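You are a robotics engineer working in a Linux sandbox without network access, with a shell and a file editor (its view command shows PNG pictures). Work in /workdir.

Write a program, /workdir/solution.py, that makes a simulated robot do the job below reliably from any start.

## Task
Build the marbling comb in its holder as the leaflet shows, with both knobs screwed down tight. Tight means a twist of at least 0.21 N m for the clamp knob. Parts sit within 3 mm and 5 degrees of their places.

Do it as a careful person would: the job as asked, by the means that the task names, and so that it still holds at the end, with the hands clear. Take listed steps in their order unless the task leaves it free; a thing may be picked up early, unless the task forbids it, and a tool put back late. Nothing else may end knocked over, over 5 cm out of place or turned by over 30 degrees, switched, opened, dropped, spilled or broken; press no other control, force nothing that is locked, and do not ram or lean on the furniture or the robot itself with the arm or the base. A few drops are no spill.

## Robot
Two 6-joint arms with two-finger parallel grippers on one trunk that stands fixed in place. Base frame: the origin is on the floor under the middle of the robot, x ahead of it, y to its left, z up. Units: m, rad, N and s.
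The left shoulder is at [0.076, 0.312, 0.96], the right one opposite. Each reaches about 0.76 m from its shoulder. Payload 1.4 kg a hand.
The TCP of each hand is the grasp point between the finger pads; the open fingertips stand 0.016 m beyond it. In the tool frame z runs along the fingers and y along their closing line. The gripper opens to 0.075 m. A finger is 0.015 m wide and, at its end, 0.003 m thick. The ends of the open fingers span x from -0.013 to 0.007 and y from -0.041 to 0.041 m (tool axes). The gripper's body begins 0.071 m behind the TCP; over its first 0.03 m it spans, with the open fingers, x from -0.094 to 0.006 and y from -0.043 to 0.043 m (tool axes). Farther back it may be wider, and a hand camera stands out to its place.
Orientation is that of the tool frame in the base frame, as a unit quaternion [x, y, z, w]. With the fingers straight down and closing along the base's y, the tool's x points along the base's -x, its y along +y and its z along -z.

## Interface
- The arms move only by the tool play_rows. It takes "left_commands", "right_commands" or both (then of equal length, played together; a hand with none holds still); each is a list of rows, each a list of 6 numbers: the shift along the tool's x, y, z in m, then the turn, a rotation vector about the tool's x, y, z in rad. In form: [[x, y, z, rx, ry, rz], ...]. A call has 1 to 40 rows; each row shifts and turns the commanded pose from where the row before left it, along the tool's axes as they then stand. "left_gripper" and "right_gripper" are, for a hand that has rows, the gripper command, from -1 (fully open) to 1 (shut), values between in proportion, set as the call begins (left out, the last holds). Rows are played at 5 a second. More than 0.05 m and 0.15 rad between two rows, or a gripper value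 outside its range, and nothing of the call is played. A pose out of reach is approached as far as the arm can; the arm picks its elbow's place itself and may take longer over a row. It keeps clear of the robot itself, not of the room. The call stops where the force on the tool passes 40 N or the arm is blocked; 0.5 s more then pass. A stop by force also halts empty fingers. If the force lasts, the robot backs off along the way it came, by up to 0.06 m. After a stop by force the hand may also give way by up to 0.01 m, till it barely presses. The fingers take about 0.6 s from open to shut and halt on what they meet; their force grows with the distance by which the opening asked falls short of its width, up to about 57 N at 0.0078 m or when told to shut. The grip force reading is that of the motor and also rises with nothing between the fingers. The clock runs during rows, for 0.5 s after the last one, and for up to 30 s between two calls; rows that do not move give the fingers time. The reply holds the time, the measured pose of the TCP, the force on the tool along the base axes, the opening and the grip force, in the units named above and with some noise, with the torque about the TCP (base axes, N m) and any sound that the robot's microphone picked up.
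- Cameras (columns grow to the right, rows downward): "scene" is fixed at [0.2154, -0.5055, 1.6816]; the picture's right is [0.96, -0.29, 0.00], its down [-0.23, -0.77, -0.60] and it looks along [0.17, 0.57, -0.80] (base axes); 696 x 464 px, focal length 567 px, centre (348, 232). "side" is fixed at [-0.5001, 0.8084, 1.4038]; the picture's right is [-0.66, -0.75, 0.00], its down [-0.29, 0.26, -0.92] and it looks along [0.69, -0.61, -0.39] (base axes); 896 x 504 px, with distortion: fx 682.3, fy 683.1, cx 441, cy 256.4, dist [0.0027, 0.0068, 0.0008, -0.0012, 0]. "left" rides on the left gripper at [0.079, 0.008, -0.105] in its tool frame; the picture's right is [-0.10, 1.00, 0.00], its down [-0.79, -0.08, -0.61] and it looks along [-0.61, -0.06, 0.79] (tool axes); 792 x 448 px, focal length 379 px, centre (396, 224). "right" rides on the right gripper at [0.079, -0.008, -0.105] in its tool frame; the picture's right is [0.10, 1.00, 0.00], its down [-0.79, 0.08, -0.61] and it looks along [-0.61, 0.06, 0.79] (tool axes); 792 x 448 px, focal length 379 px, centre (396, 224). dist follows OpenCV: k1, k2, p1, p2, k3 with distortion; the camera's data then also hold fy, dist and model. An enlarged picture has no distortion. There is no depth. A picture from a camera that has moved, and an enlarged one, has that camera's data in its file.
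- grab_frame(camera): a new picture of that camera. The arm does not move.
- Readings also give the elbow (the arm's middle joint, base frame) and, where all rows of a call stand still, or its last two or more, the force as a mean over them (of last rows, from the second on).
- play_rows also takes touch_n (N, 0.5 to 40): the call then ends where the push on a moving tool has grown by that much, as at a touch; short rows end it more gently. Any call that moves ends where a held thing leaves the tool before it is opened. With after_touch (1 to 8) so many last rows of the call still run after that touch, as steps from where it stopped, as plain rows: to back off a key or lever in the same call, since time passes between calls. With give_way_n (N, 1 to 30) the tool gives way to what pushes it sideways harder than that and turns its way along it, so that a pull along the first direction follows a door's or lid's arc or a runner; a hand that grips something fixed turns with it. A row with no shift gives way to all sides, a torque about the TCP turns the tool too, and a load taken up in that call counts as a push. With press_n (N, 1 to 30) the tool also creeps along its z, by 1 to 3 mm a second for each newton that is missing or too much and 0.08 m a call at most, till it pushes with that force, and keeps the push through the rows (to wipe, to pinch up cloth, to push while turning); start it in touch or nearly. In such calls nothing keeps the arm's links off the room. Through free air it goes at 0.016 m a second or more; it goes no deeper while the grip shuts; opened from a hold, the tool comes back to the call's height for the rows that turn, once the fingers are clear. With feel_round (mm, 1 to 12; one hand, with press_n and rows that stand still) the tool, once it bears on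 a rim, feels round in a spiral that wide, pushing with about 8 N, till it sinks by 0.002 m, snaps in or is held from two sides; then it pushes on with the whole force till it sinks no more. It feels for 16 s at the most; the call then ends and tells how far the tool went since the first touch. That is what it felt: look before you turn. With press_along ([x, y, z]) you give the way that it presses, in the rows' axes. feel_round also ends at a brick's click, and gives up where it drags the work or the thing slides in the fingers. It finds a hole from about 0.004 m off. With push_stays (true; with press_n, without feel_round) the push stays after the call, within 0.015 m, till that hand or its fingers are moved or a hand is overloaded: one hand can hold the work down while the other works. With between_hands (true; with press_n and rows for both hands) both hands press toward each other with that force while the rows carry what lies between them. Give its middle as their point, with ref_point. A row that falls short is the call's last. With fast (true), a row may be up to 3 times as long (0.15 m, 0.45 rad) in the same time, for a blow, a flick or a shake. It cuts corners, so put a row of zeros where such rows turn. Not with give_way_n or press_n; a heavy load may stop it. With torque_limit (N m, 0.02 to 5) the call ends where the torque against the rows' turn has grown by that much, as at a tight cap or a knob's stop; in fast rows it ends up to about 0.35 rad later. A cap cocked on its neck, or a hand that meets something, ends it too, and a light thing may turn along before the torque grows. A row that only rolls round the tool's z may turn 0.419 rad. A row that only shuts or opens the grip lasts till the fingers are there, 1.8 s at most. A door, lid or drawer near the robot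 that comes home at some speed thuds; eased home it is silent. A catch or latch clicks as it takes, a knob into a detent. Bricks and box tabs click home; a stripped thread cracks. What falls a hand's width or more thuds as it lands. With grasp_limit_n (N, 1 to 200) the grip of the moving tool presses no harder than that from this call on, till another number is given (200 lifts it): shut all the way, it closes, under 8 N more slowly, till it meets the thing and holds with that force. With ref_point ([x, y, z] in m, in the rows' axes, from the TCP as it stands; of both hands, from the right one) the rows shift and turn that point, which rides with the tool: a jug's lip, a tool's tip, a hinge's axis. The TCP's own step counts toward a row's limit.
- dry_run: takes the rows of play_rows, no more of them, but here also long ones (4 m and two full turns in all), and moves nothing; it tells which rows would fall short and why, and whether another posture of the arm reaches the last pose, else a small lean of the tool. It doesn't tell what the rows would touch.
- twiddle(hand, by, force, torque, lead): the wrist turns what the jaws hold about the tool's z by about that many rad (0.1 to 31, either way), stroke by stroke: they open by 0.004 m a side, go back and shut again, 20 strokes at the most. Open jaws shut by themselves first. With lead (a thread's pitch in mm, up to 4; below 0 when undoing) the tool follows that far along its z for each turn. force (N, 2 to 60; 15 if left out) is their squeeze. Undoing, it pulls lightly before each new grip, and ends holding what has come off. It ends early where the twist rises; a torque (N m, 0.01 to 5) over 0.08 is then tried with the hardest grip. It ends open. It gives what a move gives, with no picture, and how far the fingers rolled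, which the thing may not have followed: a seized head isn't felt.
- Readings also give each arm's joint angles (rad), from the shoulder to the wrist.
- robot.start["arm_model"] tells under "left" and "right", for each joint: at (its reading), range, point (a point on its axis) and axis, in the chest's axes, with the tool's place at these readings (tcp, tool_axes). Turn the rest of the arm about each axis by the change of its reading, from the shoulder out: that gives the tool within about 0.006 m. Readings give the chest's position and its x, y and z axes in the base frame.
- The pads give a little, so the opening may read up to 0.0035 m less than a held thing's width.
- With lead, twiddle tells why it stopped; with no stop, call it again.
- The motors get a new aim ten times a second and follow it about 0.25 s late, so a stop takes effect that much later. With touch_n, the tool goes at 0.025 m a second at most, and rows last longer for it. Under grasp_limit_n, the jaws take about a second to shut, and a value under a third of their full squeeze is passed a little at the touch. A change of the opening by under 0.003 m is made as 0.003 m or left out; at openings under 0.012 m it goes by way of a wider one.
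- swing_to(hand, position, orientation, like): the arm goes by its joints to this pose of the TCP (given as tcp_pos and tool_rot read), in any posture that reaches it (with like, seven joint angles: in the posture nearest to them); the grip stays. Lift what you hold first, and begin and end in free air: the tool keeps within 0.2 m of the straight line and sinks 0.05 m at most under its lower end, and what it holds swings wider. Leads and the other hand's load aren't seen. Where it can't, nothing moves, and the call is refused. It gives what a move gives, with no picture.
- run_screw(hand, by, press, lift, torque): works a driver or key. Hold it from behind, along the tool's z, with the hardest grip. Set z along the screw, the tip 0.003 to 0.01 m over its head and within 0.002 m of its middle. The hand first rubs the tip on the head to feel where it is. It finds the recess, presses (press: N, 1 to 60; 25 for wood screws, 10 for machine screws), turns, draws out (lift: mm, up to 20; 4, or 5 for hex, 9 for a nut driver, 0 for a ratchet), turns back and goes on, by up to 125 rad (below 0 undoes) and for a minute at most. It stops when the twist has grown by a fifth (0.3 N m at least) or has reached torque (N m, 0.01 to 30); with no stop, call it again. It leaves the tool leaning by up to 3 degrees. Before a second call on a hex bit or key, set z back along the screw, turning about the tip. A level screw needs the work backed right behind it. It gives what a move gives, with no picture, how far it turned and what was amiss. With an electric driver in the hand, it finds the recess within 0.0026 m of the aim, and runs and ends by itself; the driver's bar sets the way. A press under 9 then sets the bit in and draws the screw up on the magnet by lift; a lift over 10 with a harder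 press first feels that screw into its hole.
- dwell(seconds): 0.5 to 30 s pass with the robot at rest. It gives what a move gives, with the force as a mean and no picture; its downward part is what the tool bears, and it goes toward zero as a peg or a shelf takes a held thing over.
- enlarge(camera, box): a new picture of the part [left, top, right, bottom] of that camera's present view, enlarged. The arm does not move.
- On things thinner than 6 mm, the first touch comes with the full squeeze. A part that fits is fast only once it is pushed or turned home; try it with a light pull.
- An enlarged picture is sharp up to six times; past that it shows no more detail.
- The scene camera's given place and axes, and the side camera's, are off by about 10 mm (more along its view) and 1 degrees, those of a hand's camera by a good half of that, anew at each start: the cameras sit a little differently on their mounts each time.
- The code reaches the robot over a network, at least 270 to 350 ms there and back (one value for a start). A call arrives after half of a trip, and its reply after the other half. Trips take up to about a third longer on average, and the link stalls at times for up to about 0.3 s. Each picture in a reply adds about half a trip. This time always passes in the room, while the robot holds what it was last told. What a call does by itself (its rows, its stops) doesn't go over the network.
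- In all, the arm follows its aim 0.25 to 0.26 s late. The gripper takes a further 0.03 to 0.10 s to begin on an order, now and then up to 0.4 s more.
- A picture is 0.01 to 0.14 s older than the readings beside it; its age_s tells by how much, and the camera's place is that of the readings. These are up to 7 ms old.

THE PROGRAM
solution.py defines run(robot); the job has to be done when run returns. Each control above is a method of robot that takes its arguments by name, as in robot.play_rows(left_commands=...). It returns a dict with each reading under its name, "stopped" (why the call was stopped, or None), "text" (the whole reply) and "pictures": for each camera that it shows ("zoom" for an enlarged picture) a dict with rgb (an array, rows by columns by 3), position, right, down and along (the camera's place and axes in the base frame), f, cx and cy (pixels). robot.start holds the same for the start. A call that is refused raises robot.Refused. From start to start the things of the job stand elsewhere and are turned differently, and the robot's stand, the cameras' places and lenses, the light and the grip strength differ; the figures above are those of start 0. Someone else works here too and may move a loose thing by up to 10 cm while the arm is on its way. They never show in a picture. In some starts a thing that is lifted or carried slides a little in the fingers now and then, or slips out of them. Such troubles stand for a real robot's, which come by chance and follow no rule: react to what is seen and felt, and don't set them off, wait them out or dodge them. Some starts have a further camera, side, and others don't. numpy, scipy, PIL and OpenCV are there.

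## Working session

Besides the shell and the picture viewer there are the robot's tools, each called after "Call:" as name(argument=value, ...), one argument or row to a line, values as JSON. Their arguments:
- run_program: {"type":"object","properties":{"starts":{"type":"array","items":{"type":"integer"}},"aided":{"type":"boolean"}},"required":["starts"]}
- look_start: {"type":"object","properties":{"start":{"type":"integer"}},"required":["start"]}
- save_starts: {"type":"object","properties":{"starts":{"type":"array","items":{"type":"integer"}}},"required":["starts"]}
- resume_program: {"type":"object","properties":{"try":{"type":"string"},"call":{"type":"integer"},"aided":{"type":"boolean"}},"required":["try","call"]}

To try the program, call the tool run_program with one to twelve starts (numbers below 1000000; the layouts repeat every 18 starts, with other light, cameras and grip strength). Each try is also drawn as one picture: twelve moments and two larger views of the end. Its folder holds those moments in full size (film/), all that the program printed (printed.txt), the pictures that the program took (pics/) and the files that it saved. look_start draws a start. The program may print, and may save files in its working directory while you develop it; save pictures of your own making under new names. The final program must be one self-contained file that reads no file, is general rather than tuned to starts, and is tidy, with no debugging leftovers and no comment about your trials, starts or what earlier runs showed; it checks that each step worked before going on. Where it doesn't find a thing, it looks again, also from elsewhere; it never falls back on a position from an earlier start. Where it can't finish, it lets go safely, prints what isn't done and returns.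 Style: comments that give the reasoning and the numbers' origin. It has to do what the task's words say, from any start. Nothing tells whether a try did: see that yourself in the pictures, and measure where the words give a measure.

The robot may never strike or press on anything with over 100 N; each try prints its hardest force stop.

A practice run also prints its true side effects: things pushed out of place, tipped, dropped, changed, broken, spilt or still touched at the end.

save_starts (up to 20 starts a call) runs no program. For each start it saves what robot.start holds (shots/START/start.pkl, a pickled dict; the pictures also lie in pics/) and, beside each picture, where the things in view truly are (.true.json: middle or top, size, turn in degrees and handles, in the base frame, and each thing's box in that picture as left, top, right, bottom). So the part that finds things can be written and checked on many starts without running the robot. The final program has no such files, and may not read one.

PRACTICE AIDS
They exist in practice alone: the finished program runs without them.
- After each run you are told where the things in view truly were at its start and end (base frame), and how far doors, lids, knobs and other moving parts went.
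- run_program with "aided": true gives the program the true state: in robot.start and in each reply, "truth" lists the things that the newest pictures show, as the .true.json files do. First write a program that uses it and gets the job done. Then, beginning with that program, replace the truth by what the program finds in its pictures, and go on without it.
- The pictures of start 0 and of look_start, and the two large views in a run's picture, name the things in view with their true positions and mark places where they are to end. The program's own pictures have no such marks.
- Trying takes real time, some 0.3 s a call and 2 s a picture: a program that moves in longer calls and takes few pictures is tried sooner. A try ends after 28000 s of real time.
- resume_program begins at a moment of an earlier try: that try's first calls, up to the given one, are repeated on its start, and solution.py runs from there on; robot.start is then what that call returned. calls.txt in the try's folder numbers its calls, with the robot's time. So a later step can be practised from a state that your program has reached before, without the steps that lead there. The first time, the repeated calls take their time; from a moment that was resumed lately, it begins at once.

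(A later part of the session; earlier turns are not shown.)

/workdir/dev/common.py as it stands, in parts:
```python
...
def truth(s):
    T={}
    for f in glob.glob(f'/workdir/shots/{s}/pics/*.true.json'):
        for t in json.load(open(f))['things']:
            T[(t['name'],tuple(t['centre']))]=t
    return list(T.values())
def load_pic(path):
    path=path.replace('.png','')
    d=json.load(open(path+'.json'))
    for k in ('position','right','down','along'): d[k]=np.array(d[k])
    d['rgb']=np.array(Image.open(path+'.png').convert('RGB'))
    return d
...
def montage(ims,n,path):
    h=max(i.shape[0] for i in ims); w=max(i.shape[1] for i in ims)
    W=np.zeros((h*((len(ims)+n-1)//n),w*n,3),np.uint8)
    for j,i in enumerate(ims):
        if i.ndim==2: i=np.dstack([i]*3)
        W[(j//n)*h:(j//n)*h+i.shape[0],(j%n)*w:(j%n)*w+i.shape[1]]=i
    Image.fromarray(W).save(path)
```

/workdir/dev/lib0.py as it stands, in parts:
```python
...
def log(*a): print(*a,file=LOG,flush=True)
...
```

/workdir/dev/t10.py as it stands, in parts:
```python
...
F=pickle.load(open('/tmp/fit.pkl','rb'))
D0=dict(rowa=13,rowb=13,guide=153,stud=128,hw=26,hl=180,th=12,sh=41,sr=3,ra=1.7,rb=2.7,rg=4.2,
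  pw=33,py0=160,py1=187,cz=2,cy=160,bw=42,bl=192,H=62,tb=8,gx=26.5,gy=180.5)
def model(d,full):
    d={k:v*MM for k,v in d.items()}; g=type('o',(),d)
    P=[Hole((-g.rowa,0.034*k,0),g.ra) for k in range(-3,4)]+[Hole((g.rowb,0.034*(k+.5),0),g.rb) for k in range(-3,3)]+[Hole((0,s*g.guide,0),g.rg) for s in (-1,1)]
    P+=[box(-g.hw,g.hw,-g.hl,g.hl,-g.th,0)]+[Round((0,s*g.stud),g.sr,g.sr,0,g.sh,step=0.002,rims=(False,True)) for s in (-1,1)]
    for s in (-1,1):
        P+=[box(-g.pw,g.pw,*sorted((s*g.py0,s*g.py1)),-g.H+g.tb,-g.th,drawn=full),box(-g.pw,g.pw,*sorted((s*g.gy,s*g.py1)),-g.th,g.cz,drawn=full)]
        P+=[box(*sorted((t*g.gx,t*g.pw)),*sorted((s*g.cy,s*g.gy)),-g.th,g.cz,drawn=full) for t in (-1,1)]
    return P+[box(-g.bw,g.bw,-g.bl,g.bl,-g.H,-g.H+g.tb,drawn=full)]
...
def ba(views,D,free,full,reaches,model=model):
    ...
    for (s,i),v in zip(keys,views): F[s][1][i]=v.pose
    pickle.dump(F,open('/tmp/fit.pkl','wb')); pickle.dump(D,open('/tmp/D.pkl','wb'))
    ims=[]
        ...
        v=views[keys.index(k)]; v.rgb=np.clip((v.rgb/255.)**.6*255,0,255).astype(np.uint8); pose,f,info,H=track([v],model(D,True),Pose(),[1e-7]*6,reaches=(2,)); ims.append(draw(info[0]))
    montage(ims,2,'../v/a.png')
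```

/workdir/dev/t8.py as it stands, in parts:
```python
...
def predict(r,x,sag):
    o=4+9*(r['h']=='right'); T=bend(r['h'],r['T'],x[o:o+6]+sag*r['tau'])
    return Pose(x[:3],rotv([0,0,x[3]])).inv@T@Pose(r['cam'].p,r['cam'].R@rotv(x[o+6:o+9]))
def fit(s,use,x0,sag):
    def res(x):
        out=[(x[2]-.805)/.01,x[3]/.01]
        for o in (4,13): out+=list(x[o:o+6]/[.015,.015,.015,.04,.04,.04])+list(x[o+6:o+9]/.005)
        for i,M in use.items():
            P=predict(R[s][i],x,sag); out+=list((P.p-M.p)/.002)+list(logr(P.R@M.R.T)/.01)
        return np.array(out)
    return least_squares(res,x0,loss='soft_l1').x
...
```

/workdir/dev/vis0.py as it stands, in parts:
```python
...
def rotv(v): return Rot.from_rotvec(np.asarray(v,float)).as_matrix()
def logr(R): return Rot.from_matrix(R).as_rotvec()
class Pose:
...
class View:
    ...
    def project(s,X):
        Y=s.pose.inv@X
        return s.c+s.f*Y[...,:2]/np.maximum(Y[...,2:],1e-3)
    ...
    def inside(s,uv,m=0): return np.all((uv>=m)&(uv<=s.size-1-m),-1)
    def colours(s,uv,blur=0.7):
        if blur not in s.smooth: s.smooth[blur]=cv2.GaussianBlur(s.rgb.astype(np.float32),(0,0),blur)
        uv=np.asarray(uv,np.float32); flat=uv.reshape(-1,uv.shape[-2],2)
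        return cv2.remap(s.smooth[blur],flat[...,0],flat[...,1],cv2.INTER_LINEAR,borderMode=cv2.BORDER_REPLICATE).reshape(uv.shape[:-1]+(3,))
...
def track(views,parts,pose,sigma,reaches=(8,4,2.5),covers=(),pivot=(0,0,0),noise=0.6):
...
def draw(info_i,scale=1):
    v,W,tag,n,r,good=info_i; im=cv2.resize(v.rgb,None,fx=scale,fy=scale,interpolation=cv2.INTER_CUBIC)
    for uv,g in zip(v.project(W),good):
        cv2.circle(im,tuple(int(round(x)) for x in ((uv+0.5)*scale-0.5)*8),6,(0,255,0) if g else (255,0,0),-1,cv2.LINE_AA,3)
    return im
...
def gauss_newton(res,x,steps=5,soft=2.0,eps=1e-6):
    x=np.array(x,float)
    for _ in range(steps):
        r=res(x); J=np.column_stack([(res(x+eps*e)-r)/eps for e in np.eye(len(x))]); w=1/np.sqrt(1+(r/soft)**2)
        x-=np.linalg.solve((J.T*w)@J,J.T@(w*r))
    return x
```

View /workdir/v/a.png

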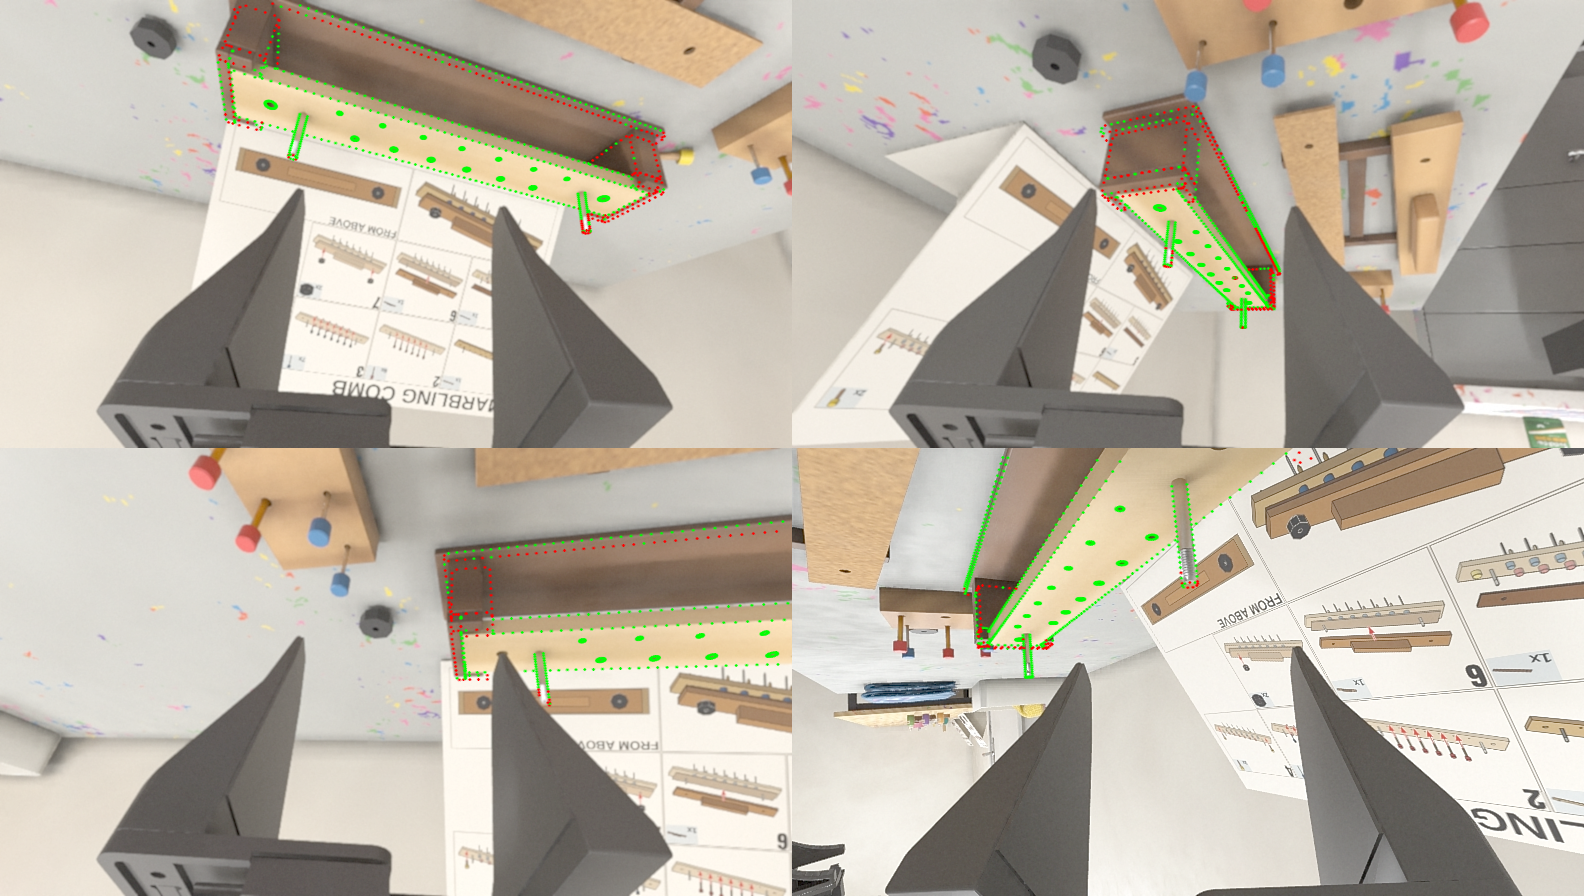

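```bash
cd /workdir/dev; cat > t11.py <<'EOF'
from t10 import *
D=pickle.load(open('/tmp/D.pkl','rb'))
D.update(rowa=12.5,rowb=12.5,hw=25.05,hl=180.05,th=12.01,guide=153,stud=128,sh=39.03,pw=31.6,py0=165.1,py1=186.6,cz=-1.01,cy=165.2,bw=35.1,bl=192.1,H=70.1,tb=6.03,gx=25.6,gy=180.6)
views=[];keys=[]
for s in S:
    for i,M in F[s][1].items():
        v=R[s][i]['v']; v.pose=M; views.append(v); keys.append((s,i))
D=ba(views,D,['sh']+list(D0)[12:],True,(8,8,6,4,3,3,2,2))
pickle.dump(D,open('/tmp/D2.pkl','wb'))
ims=[]
for k,b in (((14,1),(200,0,400,150)),((14,6),(290,80,490,230)),((14,9),(400,90,600,270)),((14,3),(20,0,220,150))):
    v=views[keys.index(k)]; v.rgb=np.clip((v.rgb/255.)**.6*255,0,255).astype(np.uint8); pose,f,info,H=track([v],model(D,True),Pose(),[1e-7]*6,reaches=(2,)); ims.append(draw(info[0],3)[3*b[1]:3*b[1]+450,3*b[0]:3*b[2]])
montage(ims,2,'../v/a.png')
EOF
time python t11.py
```

```text
8 0.822 {'sh': 38.89, 'pw': 32.8, 'py0': 165.73, 'py1': 188.02, 'cz': -0.89, 'cy': 165.48, 'bw': 37.07, 'bl': 192.01, 'H': 67.86, 'tb': 3.95, 'gx': 25.08, 'gy': 180.45}
8 0.868 {'sh': 38.82, 'pw': 34.14, 'py0': 166.24, 'py1': 189.19, 'cz': -1.3, 'cy': 165.89, 'bw': 38.43, 'bl': 192.21, 'H': 66.24, 'tb': 2.12, 'gx': 24.47, 'gy': 180.58}
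6 0.915 {'sh': 38.79, 'pw': 34.97, 'py0': 166.38, 'py1': 189.54, 'cz': -1.78, 'cy': 166.1, 'bw': 38.92, 'bl': 192.31, 'H': 65.64, 'tb': 1.34, 'gx': 23.57, 'gy': 180.73}
4 0.943 {'sh': 38.77, 'pw': 35.31, 'py0': 166.53, 'py1': 189.66, 'cz': -2.05, 'cy': 166.12, 'bw': 39.28, 'bl': 192.49, 'H': 65.13, 'tb': 0.64, 'gx': 22.67, 'gy': 180.83}
3 0.953 {'sh': 38.75, 'pw': 35.43, 'py0': 166.62, 'py1': 189.66, 'cz': -2.2, 'cy': 166.13, 'bw': 39.48, 'bl': 192.61, 'H': 64.79, 'tb': 0.2, 'gx': 21.75, 'gy': 180.95}
3 0.954 {'sh': 38.73, 'pw': 35.52, 'py0': 166.67, 'py1': 189.68, 'cz': -2.3, 'cy': 166.12, 'bw': 39.52, 'bl': 192.67, 'H': 64.76, 'tb': 0.14, 'gx': 21.24, 'gy': 181.05}
2 0.954 {'sh': 38.72, 'pw': 35.56, 'py0': 166.72, 'py1': 189.67, 'cz': -2.35, 'cy': 166.12, 'bw': 39.51, 'bl': 192.72, 'H': 64.78, 'tb': 0.11, 'gx': 21.05, 'gy': 181.1}
2 0.956 {'sh': 38.7, 'pw': 35.59, 'py0': 166.75, 'py1': 189.67, 'cz': -2.38, 'cy': 166.12, 'bw': 39.51, 'bl': 192.75, 'H': 64.8, 'tb': 0.1, 'gx': 20.95, 'gy': 181.13}
real	0m47.511s
user	0m47.141s
sys	0m0.486s
```

View /workdir/v/a.png

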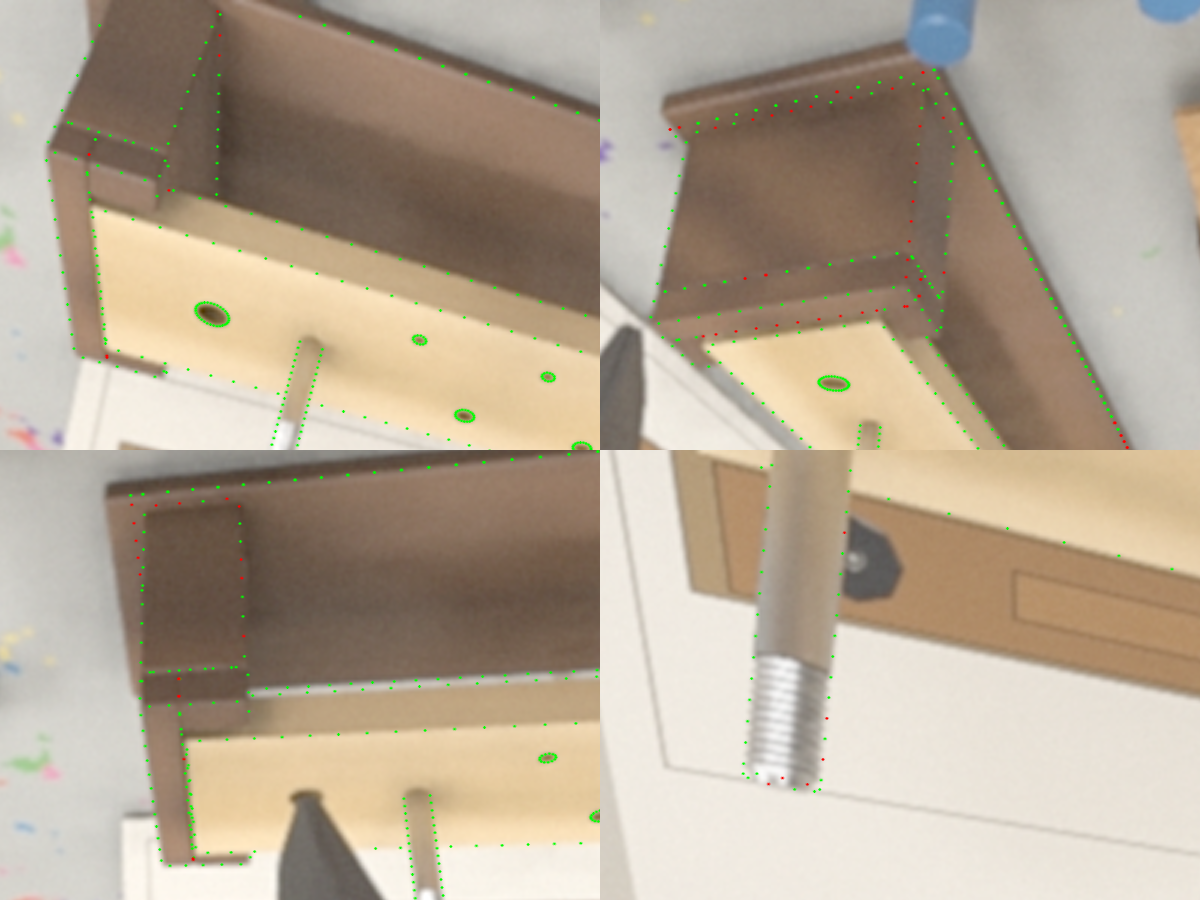

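```bash
cd /workdir/dev; sed -i 's/^D.update.*/D.update(rowa=12.5,rowb=12.5,hw=25.05,hl=180.05,th=12.01,guide=153,stud=128,sh=38.73,pw=35.6,py0=166.1,py1=189.6,cz=-2.01,cy=166.05,bw=40.1,bl=200.1,H=71.1,tb=6.03,gx=25.6,gy=180.6)/; s/^D=ba.*/D=ba(views,D,["pw","py0","py1","cz","bw","bl","H","tb"],True,(4,3,3,2,2,2))/' t11.py; python t11.py | tail -2
cat > t12.py <<'EOF'
from t8 import *
F=pickle.load(open('/tmp/fit.pkl','rb'))
from t10 import model
D=pickle.load(open('/tmp/D2.pkl','rb')); parts=model(D,True); Hs={}
for s in S:
    for i,M in list(F[s][1].items()):
        v=R[s][i]['v']; v.pose=M
        pose,f,info,H=track([v],parts,Pose(),[.005]*3+[.02]*3,reaches=(3,2.5,2)); F[s][1][i]=pose.inv@M; Hs[s,i]=H
pickle.dump(F,open('/tmp/fit.pkl','wb'))
def run(opts):
    def res(y,show=False):
        k,sag,z,back,cm=y[0],y[1:7],y[7],y[8:14],y[14:17]; out=[(k-1)/(.01 if 'k' in opts else 1e-5)]+list(sag/(np.array([1,1,1,3,3,3])*.01 if 'sag' in opts else 1e-5))+list(back/(np.array([.01,1e-5,1e-5,1e-5,.01,.01]) if 'back' in opts else 1e-5))+list(cm/(.003 if 'cm' in opts else 1e-6)); E=[]
        for n,s in enumerate(S):
            x=y[17+22*n:39+22*n].copy(); out+=[x[2]/.0005,x[3]/.03]; x[2]+=z
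            for o in (4,13): out+=list(x[o:o+6]/[.02,.015,.015,.05,.05,.05])+list(x[o+6:o+9]/.005)
            for i,M in F[s][1].items():
                r=dict(R[s][i]); tau=r['tau']; r['tau']=tau*sag+back*np.tanh(tau/.03); r['cam']=Pose(r['cam'].p+cm*[1,1 if r['h']=='right' else -1,1],r['cam'].R); P=predict(r,x,1)
                e=np.r_[(M.p*k-P.p)/MM,np.degrees(logr(M.R@P.R.T))]; E.append(e); out+=list(e/[.7,.7,.7,.2,.2,.2])
                if show==2 and s in (0,14): print(s,r['h'],i,e.round(1),r['q'].round(2))
            if show==2: print(x[:4],np.degrees(x[4:]).round(1))
        if show: print(opts,'rms',np.sqrt(np.mean(np.square(E),0)).round(2),'k',k.round(4),'z',z.round(4),'sag',sag,'back',np.degrees(back).round(2),'cm',cm)
        return np.array(out)
    y=np.r_[1,np.zeros(6),.81,np.zeros(9),np.concatenate([F[s][0]*(np.arange(22)!=2) for s in S])]
    y=gauss_newton(res,y,4); res(y,1+('show' in opts)); return y
for o in ([],['sag'],['sag','cm','k'],['sag','back','cm','show']): y=run(o)
EOF
python t12.py
```

```text
2 0.961 {'pw': 35.64, 'py0': 166.71, 'py1': 189.69, 'cz': -2.43, 'bw': 39.54, 'bl': 199.63, 'H': 71.01, 'tb': 6.24}
2 0.961 {'pw': 35.65, 'py0': 166.74, 'py1': 189.69, 'cz': -2.43, 'bw': 39.54, 'bl': 199.63, 'H': 71.01, 'tb': 6.24}
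[] rms [0.59 1.1  0.5  0.13 0.16 0.12] k 1.0 z 0.8126 sag [ 0.  0.  0.  0. -0.  0.] back [ 0. -0.  0.  0. -0.  0.] cm [-0.  0.  0.]
['sag'] rms [0.63 1.05 0.51 0.12 0.12 0.14] k 1.0 z 0.8134 sag [ 0.      0.0003  0.0003  0.0041 -0.0082  0.0008] back [ 0. -0.  0.  0. -0.  0.] cm [-0.  0.  0.]
['sag', 'cm', 'k'] rms [0.53 0.76 0.52 0.13 0.11 0.11] k 1.0011 z 0.8115 sag [0.     0.0004 0.0013 0.0054 0.0115 0.0002] back [ 0. -0. -0.  0.  0.  0.] cm [-0.0009 -0.0001  0.0018]
14 right 0 [-0.   0.2  2.3  0.   0.3  0.1] [0.34 0.48 0.   1.13 1.36 1.59 0.16]
14 right 1 [-0.5  1.2  0.8 -0.   0.   0.2] [0.33 0.54 0.   1.28 0.9  1.6  0.07]
14 right 4 [ 0.1 -1.3 -0.  -0.   0.  -0.2] [ 0.07  0.76  0.    1.26  0.51  1.03 -0.62]
14 right 5 [ 0.1 -0.4 -0.2  0.1 -0.1  0. ] [0.29 0.68 0.   1.4  0.41 2.05 0.55]
14 right 6 [ 0.6  0.4 -0.2  0.1  0.1  0. ] [-0.19  0.81  0.    1.01  1.18  1.07 -1.29]
14 right 9 [-1.3  1.1 -1.4  0.1 -0.3  0.1] [0.08 0.56 0.   1.42 0.83 1.69 0.32]
14 right 10 [ 0.4 -0.6 -0.4  0.  -0.1 -0.1] [ 0.23  0.63  0.    1.56  0.12  1.55 -0.02]
14 left 13 [0.  0.1 0.1 0.1 0.1 0.1] [ 0.34  0.86  0.    1.1   0.47  1.21 -0.39]
14 left 15 [-0.1 -1.8  0.8 -0.   0.1 -0. ] [ 0.11  0.73  0.    1.16  0.96  1.13 -0.96]
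14 right 2 [-0.3  1.5  0.  -0.1 -0.1  0.1] [ 0.3   0.65  0.    1.45  0.26  1.54 -0.03]
14 right 3 [ 0.6 -0.6 -0.3 -0.1 -0.  -0.1] [ 0.34  0.72  0.    1.5   0.01  1.53 -0.03]
14 right 7 [-0.6 -0.4 -0.6  0.1 -0.2 -0.2] [-0.08  0.39  0.    1.77  0.66  1.27 -0.72]
14 right 8 [ 0.5  0.1  0.7 -0.1  0.  -0. ] [ 0.41  0.78  0.    1.04  1.21  1.43 -0.89]
14 left 11 [-0.2 -0.2 -0.3  0.1 -0.1 -0. ] [0.56 0.91 0.   0.98 0.48 1.71 0.15]
14 left 14 [-0.2  0.8 -0.4 -0.1  0.  -0.1] [0.55 1.02 0.   0.77 0.84 2.2  0.8 ]
14 left 16 [-0.4 -0.9 -0.1 -0.1 -0.1 -0.1] [ 0.28  0.44  0.    1.71  0.59  1.4  -0.39]
14 left 17 [-0.1 -0.4  0.1 -0.1 -0.1  0.2] [0.38 0.7  0.   1.19 0.96 1.78 0.61]
14 left 18 [ 0.4  0.4  0.1  0.  -0.1  0. ] [0.5  0.83 0.   1.2  0.28 1.74 0.16]
14 left 12 [ 0.6  0.7 -0.2  0.1 -0.   0. ] [0.58 1.   0.   0.98 0.26 1.72 0.12]
[ 0.6224 -0.0578  0.8119  0.028 ] [ 1.  -0.2  0.   2.7 -1.7 -3.5 -0.2 -0.1 -0.1  2.4 -0.7  0.2 -1.1  3.6  1.2 -0.3  0.   0.1]
0 right 1 [-1.4  0.4 -0.  -0.2 -0.1  0.1] [0.57 0.58 0.   1.2  0.94 1.7  0.29]
0 right 2 [-0.1  0.2 -0.1 -0.   0.   0.1] [0.52 0.66 0.   1.42 0.29 1.7  0.13]
0 right 5 [ 0.5  0.   0.1  0.  -0.1  0.1] [0.52 0.72 0.   1.31 0.58 2.18 0.78]
0 right 9 [ 0.1  0.9 -0.3  0.2  0.   0.1] [0.34 0.49 0.   1.52 0.84 1.77 0.56]
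0 left 12 [-0.5 -0.8  0.1  0.1  0.  -0.1] [0.45 0.45 0.   1.4  0.86 1.65 0.17]
0 left 20 [-0.4 -1.2 -0.4 -0.  -0.1 -0.1] [0.19 0.43 0.   1.63 0.77 1.72 0.42]
0 left 21 [-0.1  0.8 -0.2 -0.1 -0.   0. ] [0.34 0.54 0.   1.72 0.05 1.64 0.05]
0 right 0 [-0.9 -0.6 -0.1 -0.2 -0.  -0. ] [0.6  0.53 0.   1.04 1.4  1.64 0.42]
0 right 3 [ 0.8 -1.2  0.1 -0.1  0.1 -0. ] [0.55 0.75 0.   1.45 0.05 1.7  0.1 ]
0 right 4 [ 0.3 -0.   0.3  0.1  0.3 -0.1] [ 0.29  0.65  0.    1.46  0.33  1.17 -0.43]
0 right 7 [ 0.6  1.  -1.6  0.2 -0.  -0.1] [ 0.21  0.26  0.    1.94  0.55  1.37 -0.45]
0 right 8 [-0.7 -0.4  0.7 -0.3 -0.1  0. ] [ 0.63  0.84  0.    0.93  1.23  1.46 -0.66]
0 right 10 [ 0.8 -0.8 -0.8  0.1 -0.2  0.1] [0.46 0.62 0.   1.57 0.12 1.72 0.14]
0 left 11 [-0.4 -0.3  0.2  0.2 -0.1  0. ] [0.47 0.38 0.   1.28 1.31 1.62 0.28]
0 left 13 [-0.6 -0.8 -0.1  0.  -0.  -0.2] [0.41 0.56 0.   1.57 0.22 1.62 0.05]
0 left 14 [-0.2  1.  -0.5  0.   0.1 -0. ] [ 0.45  0.65  0.    1.62 -0.03  1.62  0.04]
0 left 15 [ 0.5  0.6  0.4 -0.1  0.2  0.1] [ 0.16  0.61  0.    1.52  0.35  1.09 -0.55]
0 left 16 [ 0.6  0.4 -0.2 -0.1  0.  -0. ] [0.4  0.6  0.   1.52 0.42 2.12 0.66]
0 left 18 [ 1.   0.7 -0.  -0.2 -0.1  0. ] [ 0.03  0.26  0.    1.95  0.58  1.3  -0.63]
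0 left 19 [-0.1 -0.1  0.5  0.2 -0.1 -0. ] [ 0.52  0.68  0.    1.21  1.12  1.44 -0.78]
[ 0.5686  0.0065  0.8125 -0.0538] [-2.4 -0.2 -0.7 -1.1  0.2  2.2 -0.3 -0.2 -0.3 -3.8  0.1  0.   6.  -1.3  0.4 -0.   0.2  0.1]
[ 0.6339  0.0692  0.8115 -0.0185] [-0.5 -0.5 -0.5 -2.8  1.4 -0.6 -0.1 -0.1 -0.1 -1.5 -0.2 -0.2 -0.6 -0.6 -1.9 -0.1  0.1  0.2]
[ 0.5626 -0.0693  0.8117  0.0007] [-0.   0.3 -0.4  3.2 -0.5  0.6  0.2 -0.2  0.1  0.4 -0.4  0.2  2.3  0.7 -1.8  0.   0.1  0.1]
['sag', 'back', 'cm', 'show'] rms [0.53 0.77 0.5  0.13 0.11 0.1 ] k 1.0 z 0.8119 sag [0.     0.0004 0.0015 0.0055 0.003  0.0002] back [ 0.   -0.   -0.    0.    0.08  0.04] cm [-0.0012 -0.0001  0.0018]
```

```bash
cd /workdir/dev
ls ../runs/005_start14/pics | grep png | tr '\n' ' '; cat ../runs/005_start14/calls.txt | cut -c1-150 | head -20; python -c "
from common import *
ims=[load_pic(f)['rgb'] for f in sorted(glob.glob('../runs/005_start14/pics/*.png')) if any(k in f for k in ('006_','007_','009_','010_'))]
montage(ims,2,'../v/a.png')"
```

```text
000_left.png 000_right.png 000_scene.png 000_side.png 001_zoom.png 002_zoom.png 006_left.png 007_zoom.png 009_left.png 010_zoom.png 013_zoom.png 014_right.png 015_zoom.png 019_right.png 022_right.png 023_zoom.png 025_right.png 028_right.png 030_zoom.png 031_zoom.png 032_zoom.png 033_zoom.png 034_zoom.png 036_zoom.png 1 0.2 s enlarge
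2 0.7 s enlarge
3 2.5 s play_rows
4 6.3 s play_rows
5 6.6 s grab_frame
6 7.0 s enlarge
7 10.4 s play_rows
8 10.7 s grab_frame
9 11.1 s enlarge
10 13.5 s play_rows
11 13.8 s enlarge
12 14.2 s grab_frame
13 14.7 s enlarge
14 18.7 s play_rows
15 22.1 s play_rows
16 22.4 s grab_frame
17 24.1 s play_rows
18 24.4 s grab_frame
19 24.9 s enlarge
20 28.1 s play_rows
```

View /workdir/v/a.png

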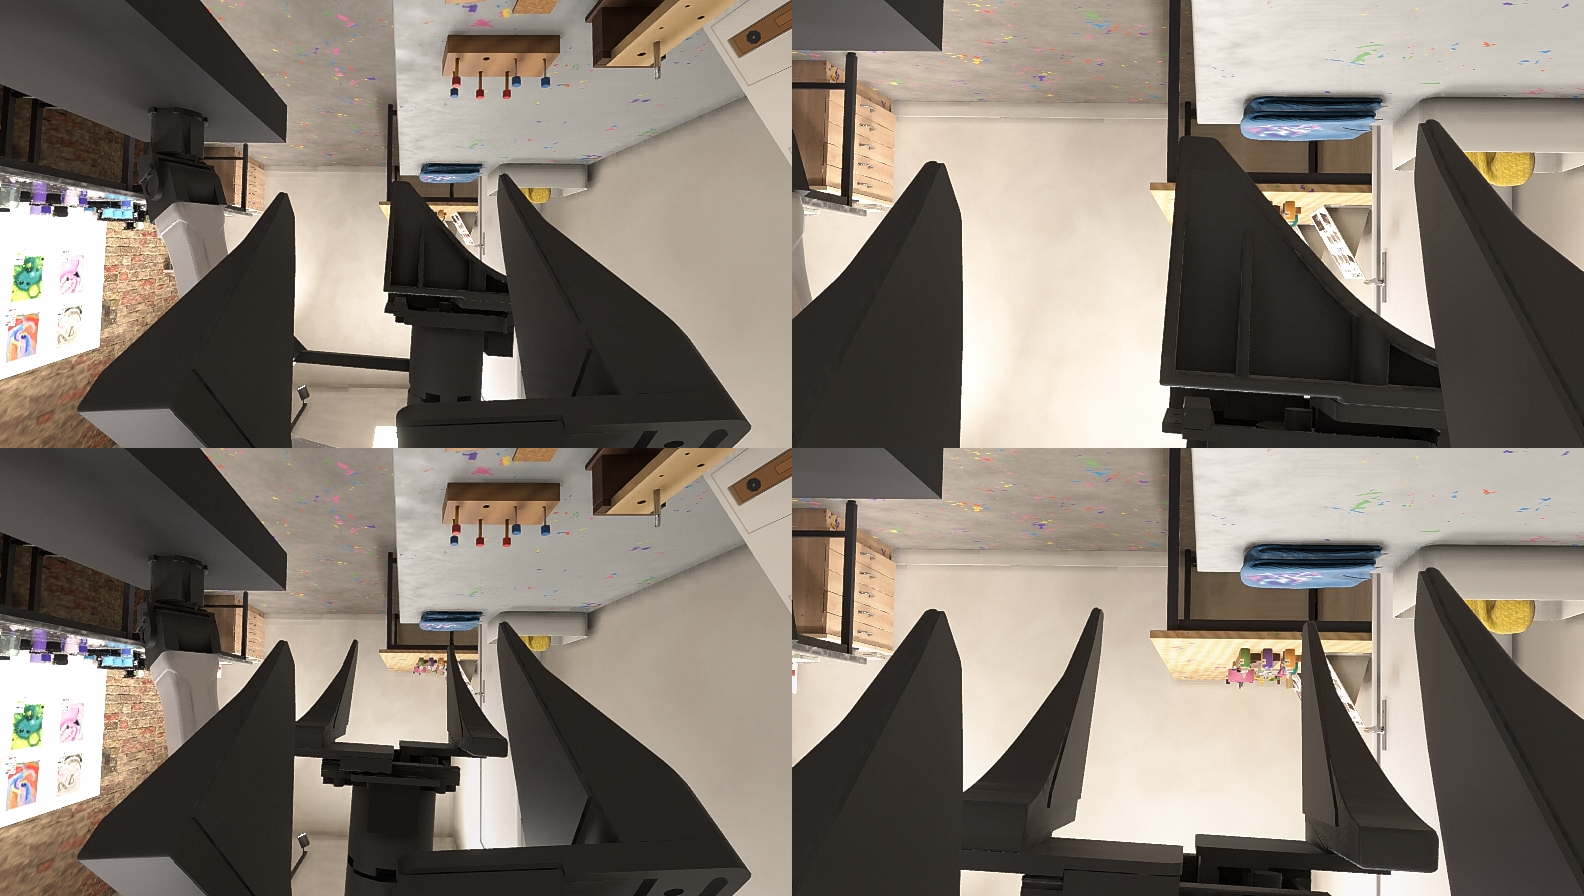

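```bash
cd /workdir/dev; cat > t13.py <<'EOF'
from t8 import *
F=pickle.load(open('/tmp/fit.pkl','rb'))
def white(rgb):
    p=rgb[:rgb.shape[0]*6//10:4,::4].reshape(-1,3).astype(float)+4; L=np.log(p); c=np.c_[L[:,0]-L[:,1],L[:,1]-L[:,2]]
    ok=(np.abs(c).max(1)<.2)&(p[:,1]>.5*np.percentile(p[:,1],80)); return np.median(p[ok],0)
for s in S:
    x=F[s][0]; Hp=Pose(np.r_[x[:2],.811],rotv([0,0,x[3]]))
    T=truth(s); cork=[t for t in T if 'cork' in t['name']][0]
    for i,M in F[s][1].items():
        if i not in (0,1,2,7,9,11,12): continue
        v=R[s][i]['v']; v.pose=M; w=white(v.rgb); out=f'{s} {i} w{w.round().astype(int)}'
        def col(X):
            uv=v.project(np.array(X,float)); uv=uv[v.inside(uv,1)]
            if len(uv): uv=uv[~v.mask[uv[:,1].astype(int),uv[:,0].astype(int)]]
            if not len(uv): return ' '*18
            L=np.log((np.median(v.colours(uv[None])[0],0)+4)/w); return ' %5.2f %5.2f %5.2f'%(L[0]-L[1],L[1]-L[2],L[1])
        ys=np.linspace(-.11,.11,23)
        out+=' top'+col([(0,y,0) for y in ys])+' side'+col([(-.025,y,-.006) for y in ys])+' base'+col([(-.03,y,-.065) for y in ys])+' tab'+col([(-.05,y,-.071) for y in ys])+' cork'+col(Hp.inv@np.array([np.array(cork['centre'])+[0,y/2,0] for y in ys]))
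        print(out)
EOF
python t13.py; python -c "
from common import *
print(truth(0)[0]); print([t for t in truth(0) if 'cork' in t['name']][0])"
```

```text
14 0 w[177 173 165] top  0.18  0.35  0.01 side  0.21  0.34 -0.36 base  0.30  0.25 -0.72 tab -0.01  0.01 -0.11 cork  0.29  0.41 -0.36
14 1 w[195 192 181] top  0.19  0.33 -0.03 side  0.22  0.32 -0.40 base  0.30  0.23 -0.85 tab  0.00 -0.00 -0.21 cork  0.28  0.39 -0.25
14 9 w[203 200 191] top  0.19  0.35 -0.09 side  0.22  0.32 -0.44 base  0.31  0.24 -0.83 tab -0.00  0.00 -0.20 cork                  
14 2 w[217 206 188] top  0.15  0.30 -0.28 side  0.19  0.29 -0.54 base                   tab                   cork                  
14 7 w[181 178 168] top  0.19  0.32  0.04 side  0.20  0.32 -0.31 base  0.31  0.23 -0.68 tab -0.00 -0.01 -0.08 cork  0.28  0.39 -0.23
14 11 w[195 185 174] top  0.16  0.33 -0.13 side  0.20  0.30 -0.47 base  0.27  0.19 -0.73 tab                   cork                  
14 12 w[193 182 170] top  0.16  0.32 -0.24 side  0.19  0.30 -0.48 base                   tab                   cork                  
0 1 w[168 171 160] top  0.19  0.34 -0.10 side  0.23  0.33 -0.47 base  0.31  0.21 -0.85 tab -0.01 -0.01 -0.16 cork  0.29  0.40 -0.21
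0 2 w[200 199 185] top  0.18  0.35 -0.24 side  0.20  0.31 -0.44 base  0.30  0.25 -0.79 tab -0.03 -0.01 -0.06 cork                  
0 9 w[207 211 201] top  0.20  0.35 -0.10 side  0.22  0.33 -0.47 base  0.31  0.23 -0.75 tab -0.00 -0.00 -0.13 cork  0.28  0.41 -0.23
0 12 w[198 198 192] top  0.18  0.34 -0.02 side  0.22  0.34 -0.41 base  0.31  0.20 -0.70 tab -0.01 -0.00 -0.07 cork  0.28  0.40 -0.23
0 0 w[180 184 174] top  0.20  0.34 -0.06 side  0.22  0.33 -0.45 base  0.30  0.22 -0.76 tab  0.00 -0.00 -0.19 cork  0.30  0.42 -0.37
0 7 w[184 187 178] top  0.18  0.33  0.04 side  0.21  0.33 -0.36 base  0.30  0.25 -0.63 tab -0.01  0.01 -0.04 cork  0.28  0.40 -0.17
0 11 w[166 166 160] top  0.18  0.30  0.06 side  0.22  0.35 -0.35 base  0.30  0.21 -0.61 tab -0.00 -0.01  0.01 cork  0.28  0.38 -0.13
9 11 w[240 233 218] top  0.13  0.26 -0.09 side  0.18  0.30 -0.47 base  0.22  0.13 -0.61 tab -0.02 -0.02 -0.08 cork  0.25  0.36 -0.28
9 12 w[205 198 184] top  0.15  0.28  0.05 side                   base                   tab                   cork                  
9 0 w[215 202 187] top  0.16  0.31 -0.36 side  0.20  0.31 -0.69 base  0.26  0.19 -1.04 tab                   cork                  
9 1 w[212 198 184] top  0.17  0.32 -0.43 side  0.19  0.30 -0.74 base                   tab                   cork                  
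9 2 w[222 208 193] top  0.16  0.32 -0.22 side  0.18  0.29 -0.57 base  0.30  0.25 -0.96 tab -0.04 -0.03 -0.21 cork  0.26  0.39 -0.26
9 7 w[198 196 185] top  0.17  0.30  0.07 side  0.22  0.33 -0.37 base  0.29  0.21 -0.58 tab  0.00 -0.01  0.03 cork  0.28  0.36 -0.10
9 9 w[245 236 220] top  0.14  0.31 -0.11 side  0.17  0.30 -0.48 base                   tab                   cork                  
4 0 w[156 157 149] top  0.20  0.35 -0.01 side  0.25  0.36 -0.44 base  0.31  0.24 -0.77 tab  0.00  0.00 -0.21 cork  0.32  0.42 -0.39
4 1 w[171 170 159] top  0.18  0.33 -0.04 side  0.23  0.33 -0.48 base  0.28  0.21 -0.87 tab  0.00  0.01 -0.26 cork  0.31  0.39 -0.39
4 9 w[180 181 172] top  0.20  0.36 -0.14 side  0.25  0.36 -0.57 base  0.30  0.27 -0.88 tab  0.01  0.01 -0.28 cork  0.31  0.41 -0.38
4 2 w[205 200 186] top  0.18  0.34 -0.43 side  0.23  0.35 -0.61 base                   tab                   cork                  
4 7 w[174 175 166] top  0.19  0.33  0.04 side  0.25  0.35 -0.38 base  0.32  0.23 -0.75 tab  0.01  0.00 -0.12 cork  0.30  0.40 -0.22
4 11 w[154 157 148] top  0.17  0.30  0.05 side  0.25  0.37 -0.35 base  0.29  0.21 -0.63 tab -0.01 -0.02 -0.04 cork  0.28  0.38 -0.13
4 12 w[153 156 145] top  0.18  0.30  0.11 side  0.24  0.32 -0.32 base  0.28  0.19 -0.56 tab -0.01 -0.03  0.02 cork  0.28  0.37 -0.08
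{'name': 'thin pin', 'centre': [0.361, 0.327, 0.774], 'size': [0.012, 0.012, 0.061], 'yaw': 105.0, 'tilt': 2, 'foot_top_z': [0.744, 0.805], 'box': [242, 178, 262, 206]}
{'name': 'cork strip', 'centre': [0.464, -0.007, 0.754], 'size': [0.336, 0.044, 0.004], 'yaw': -98.0, 'tilt': 0, 'foot_top_z': [0.752, 0.756], 'box': [0, 253, 179, 280]}
```

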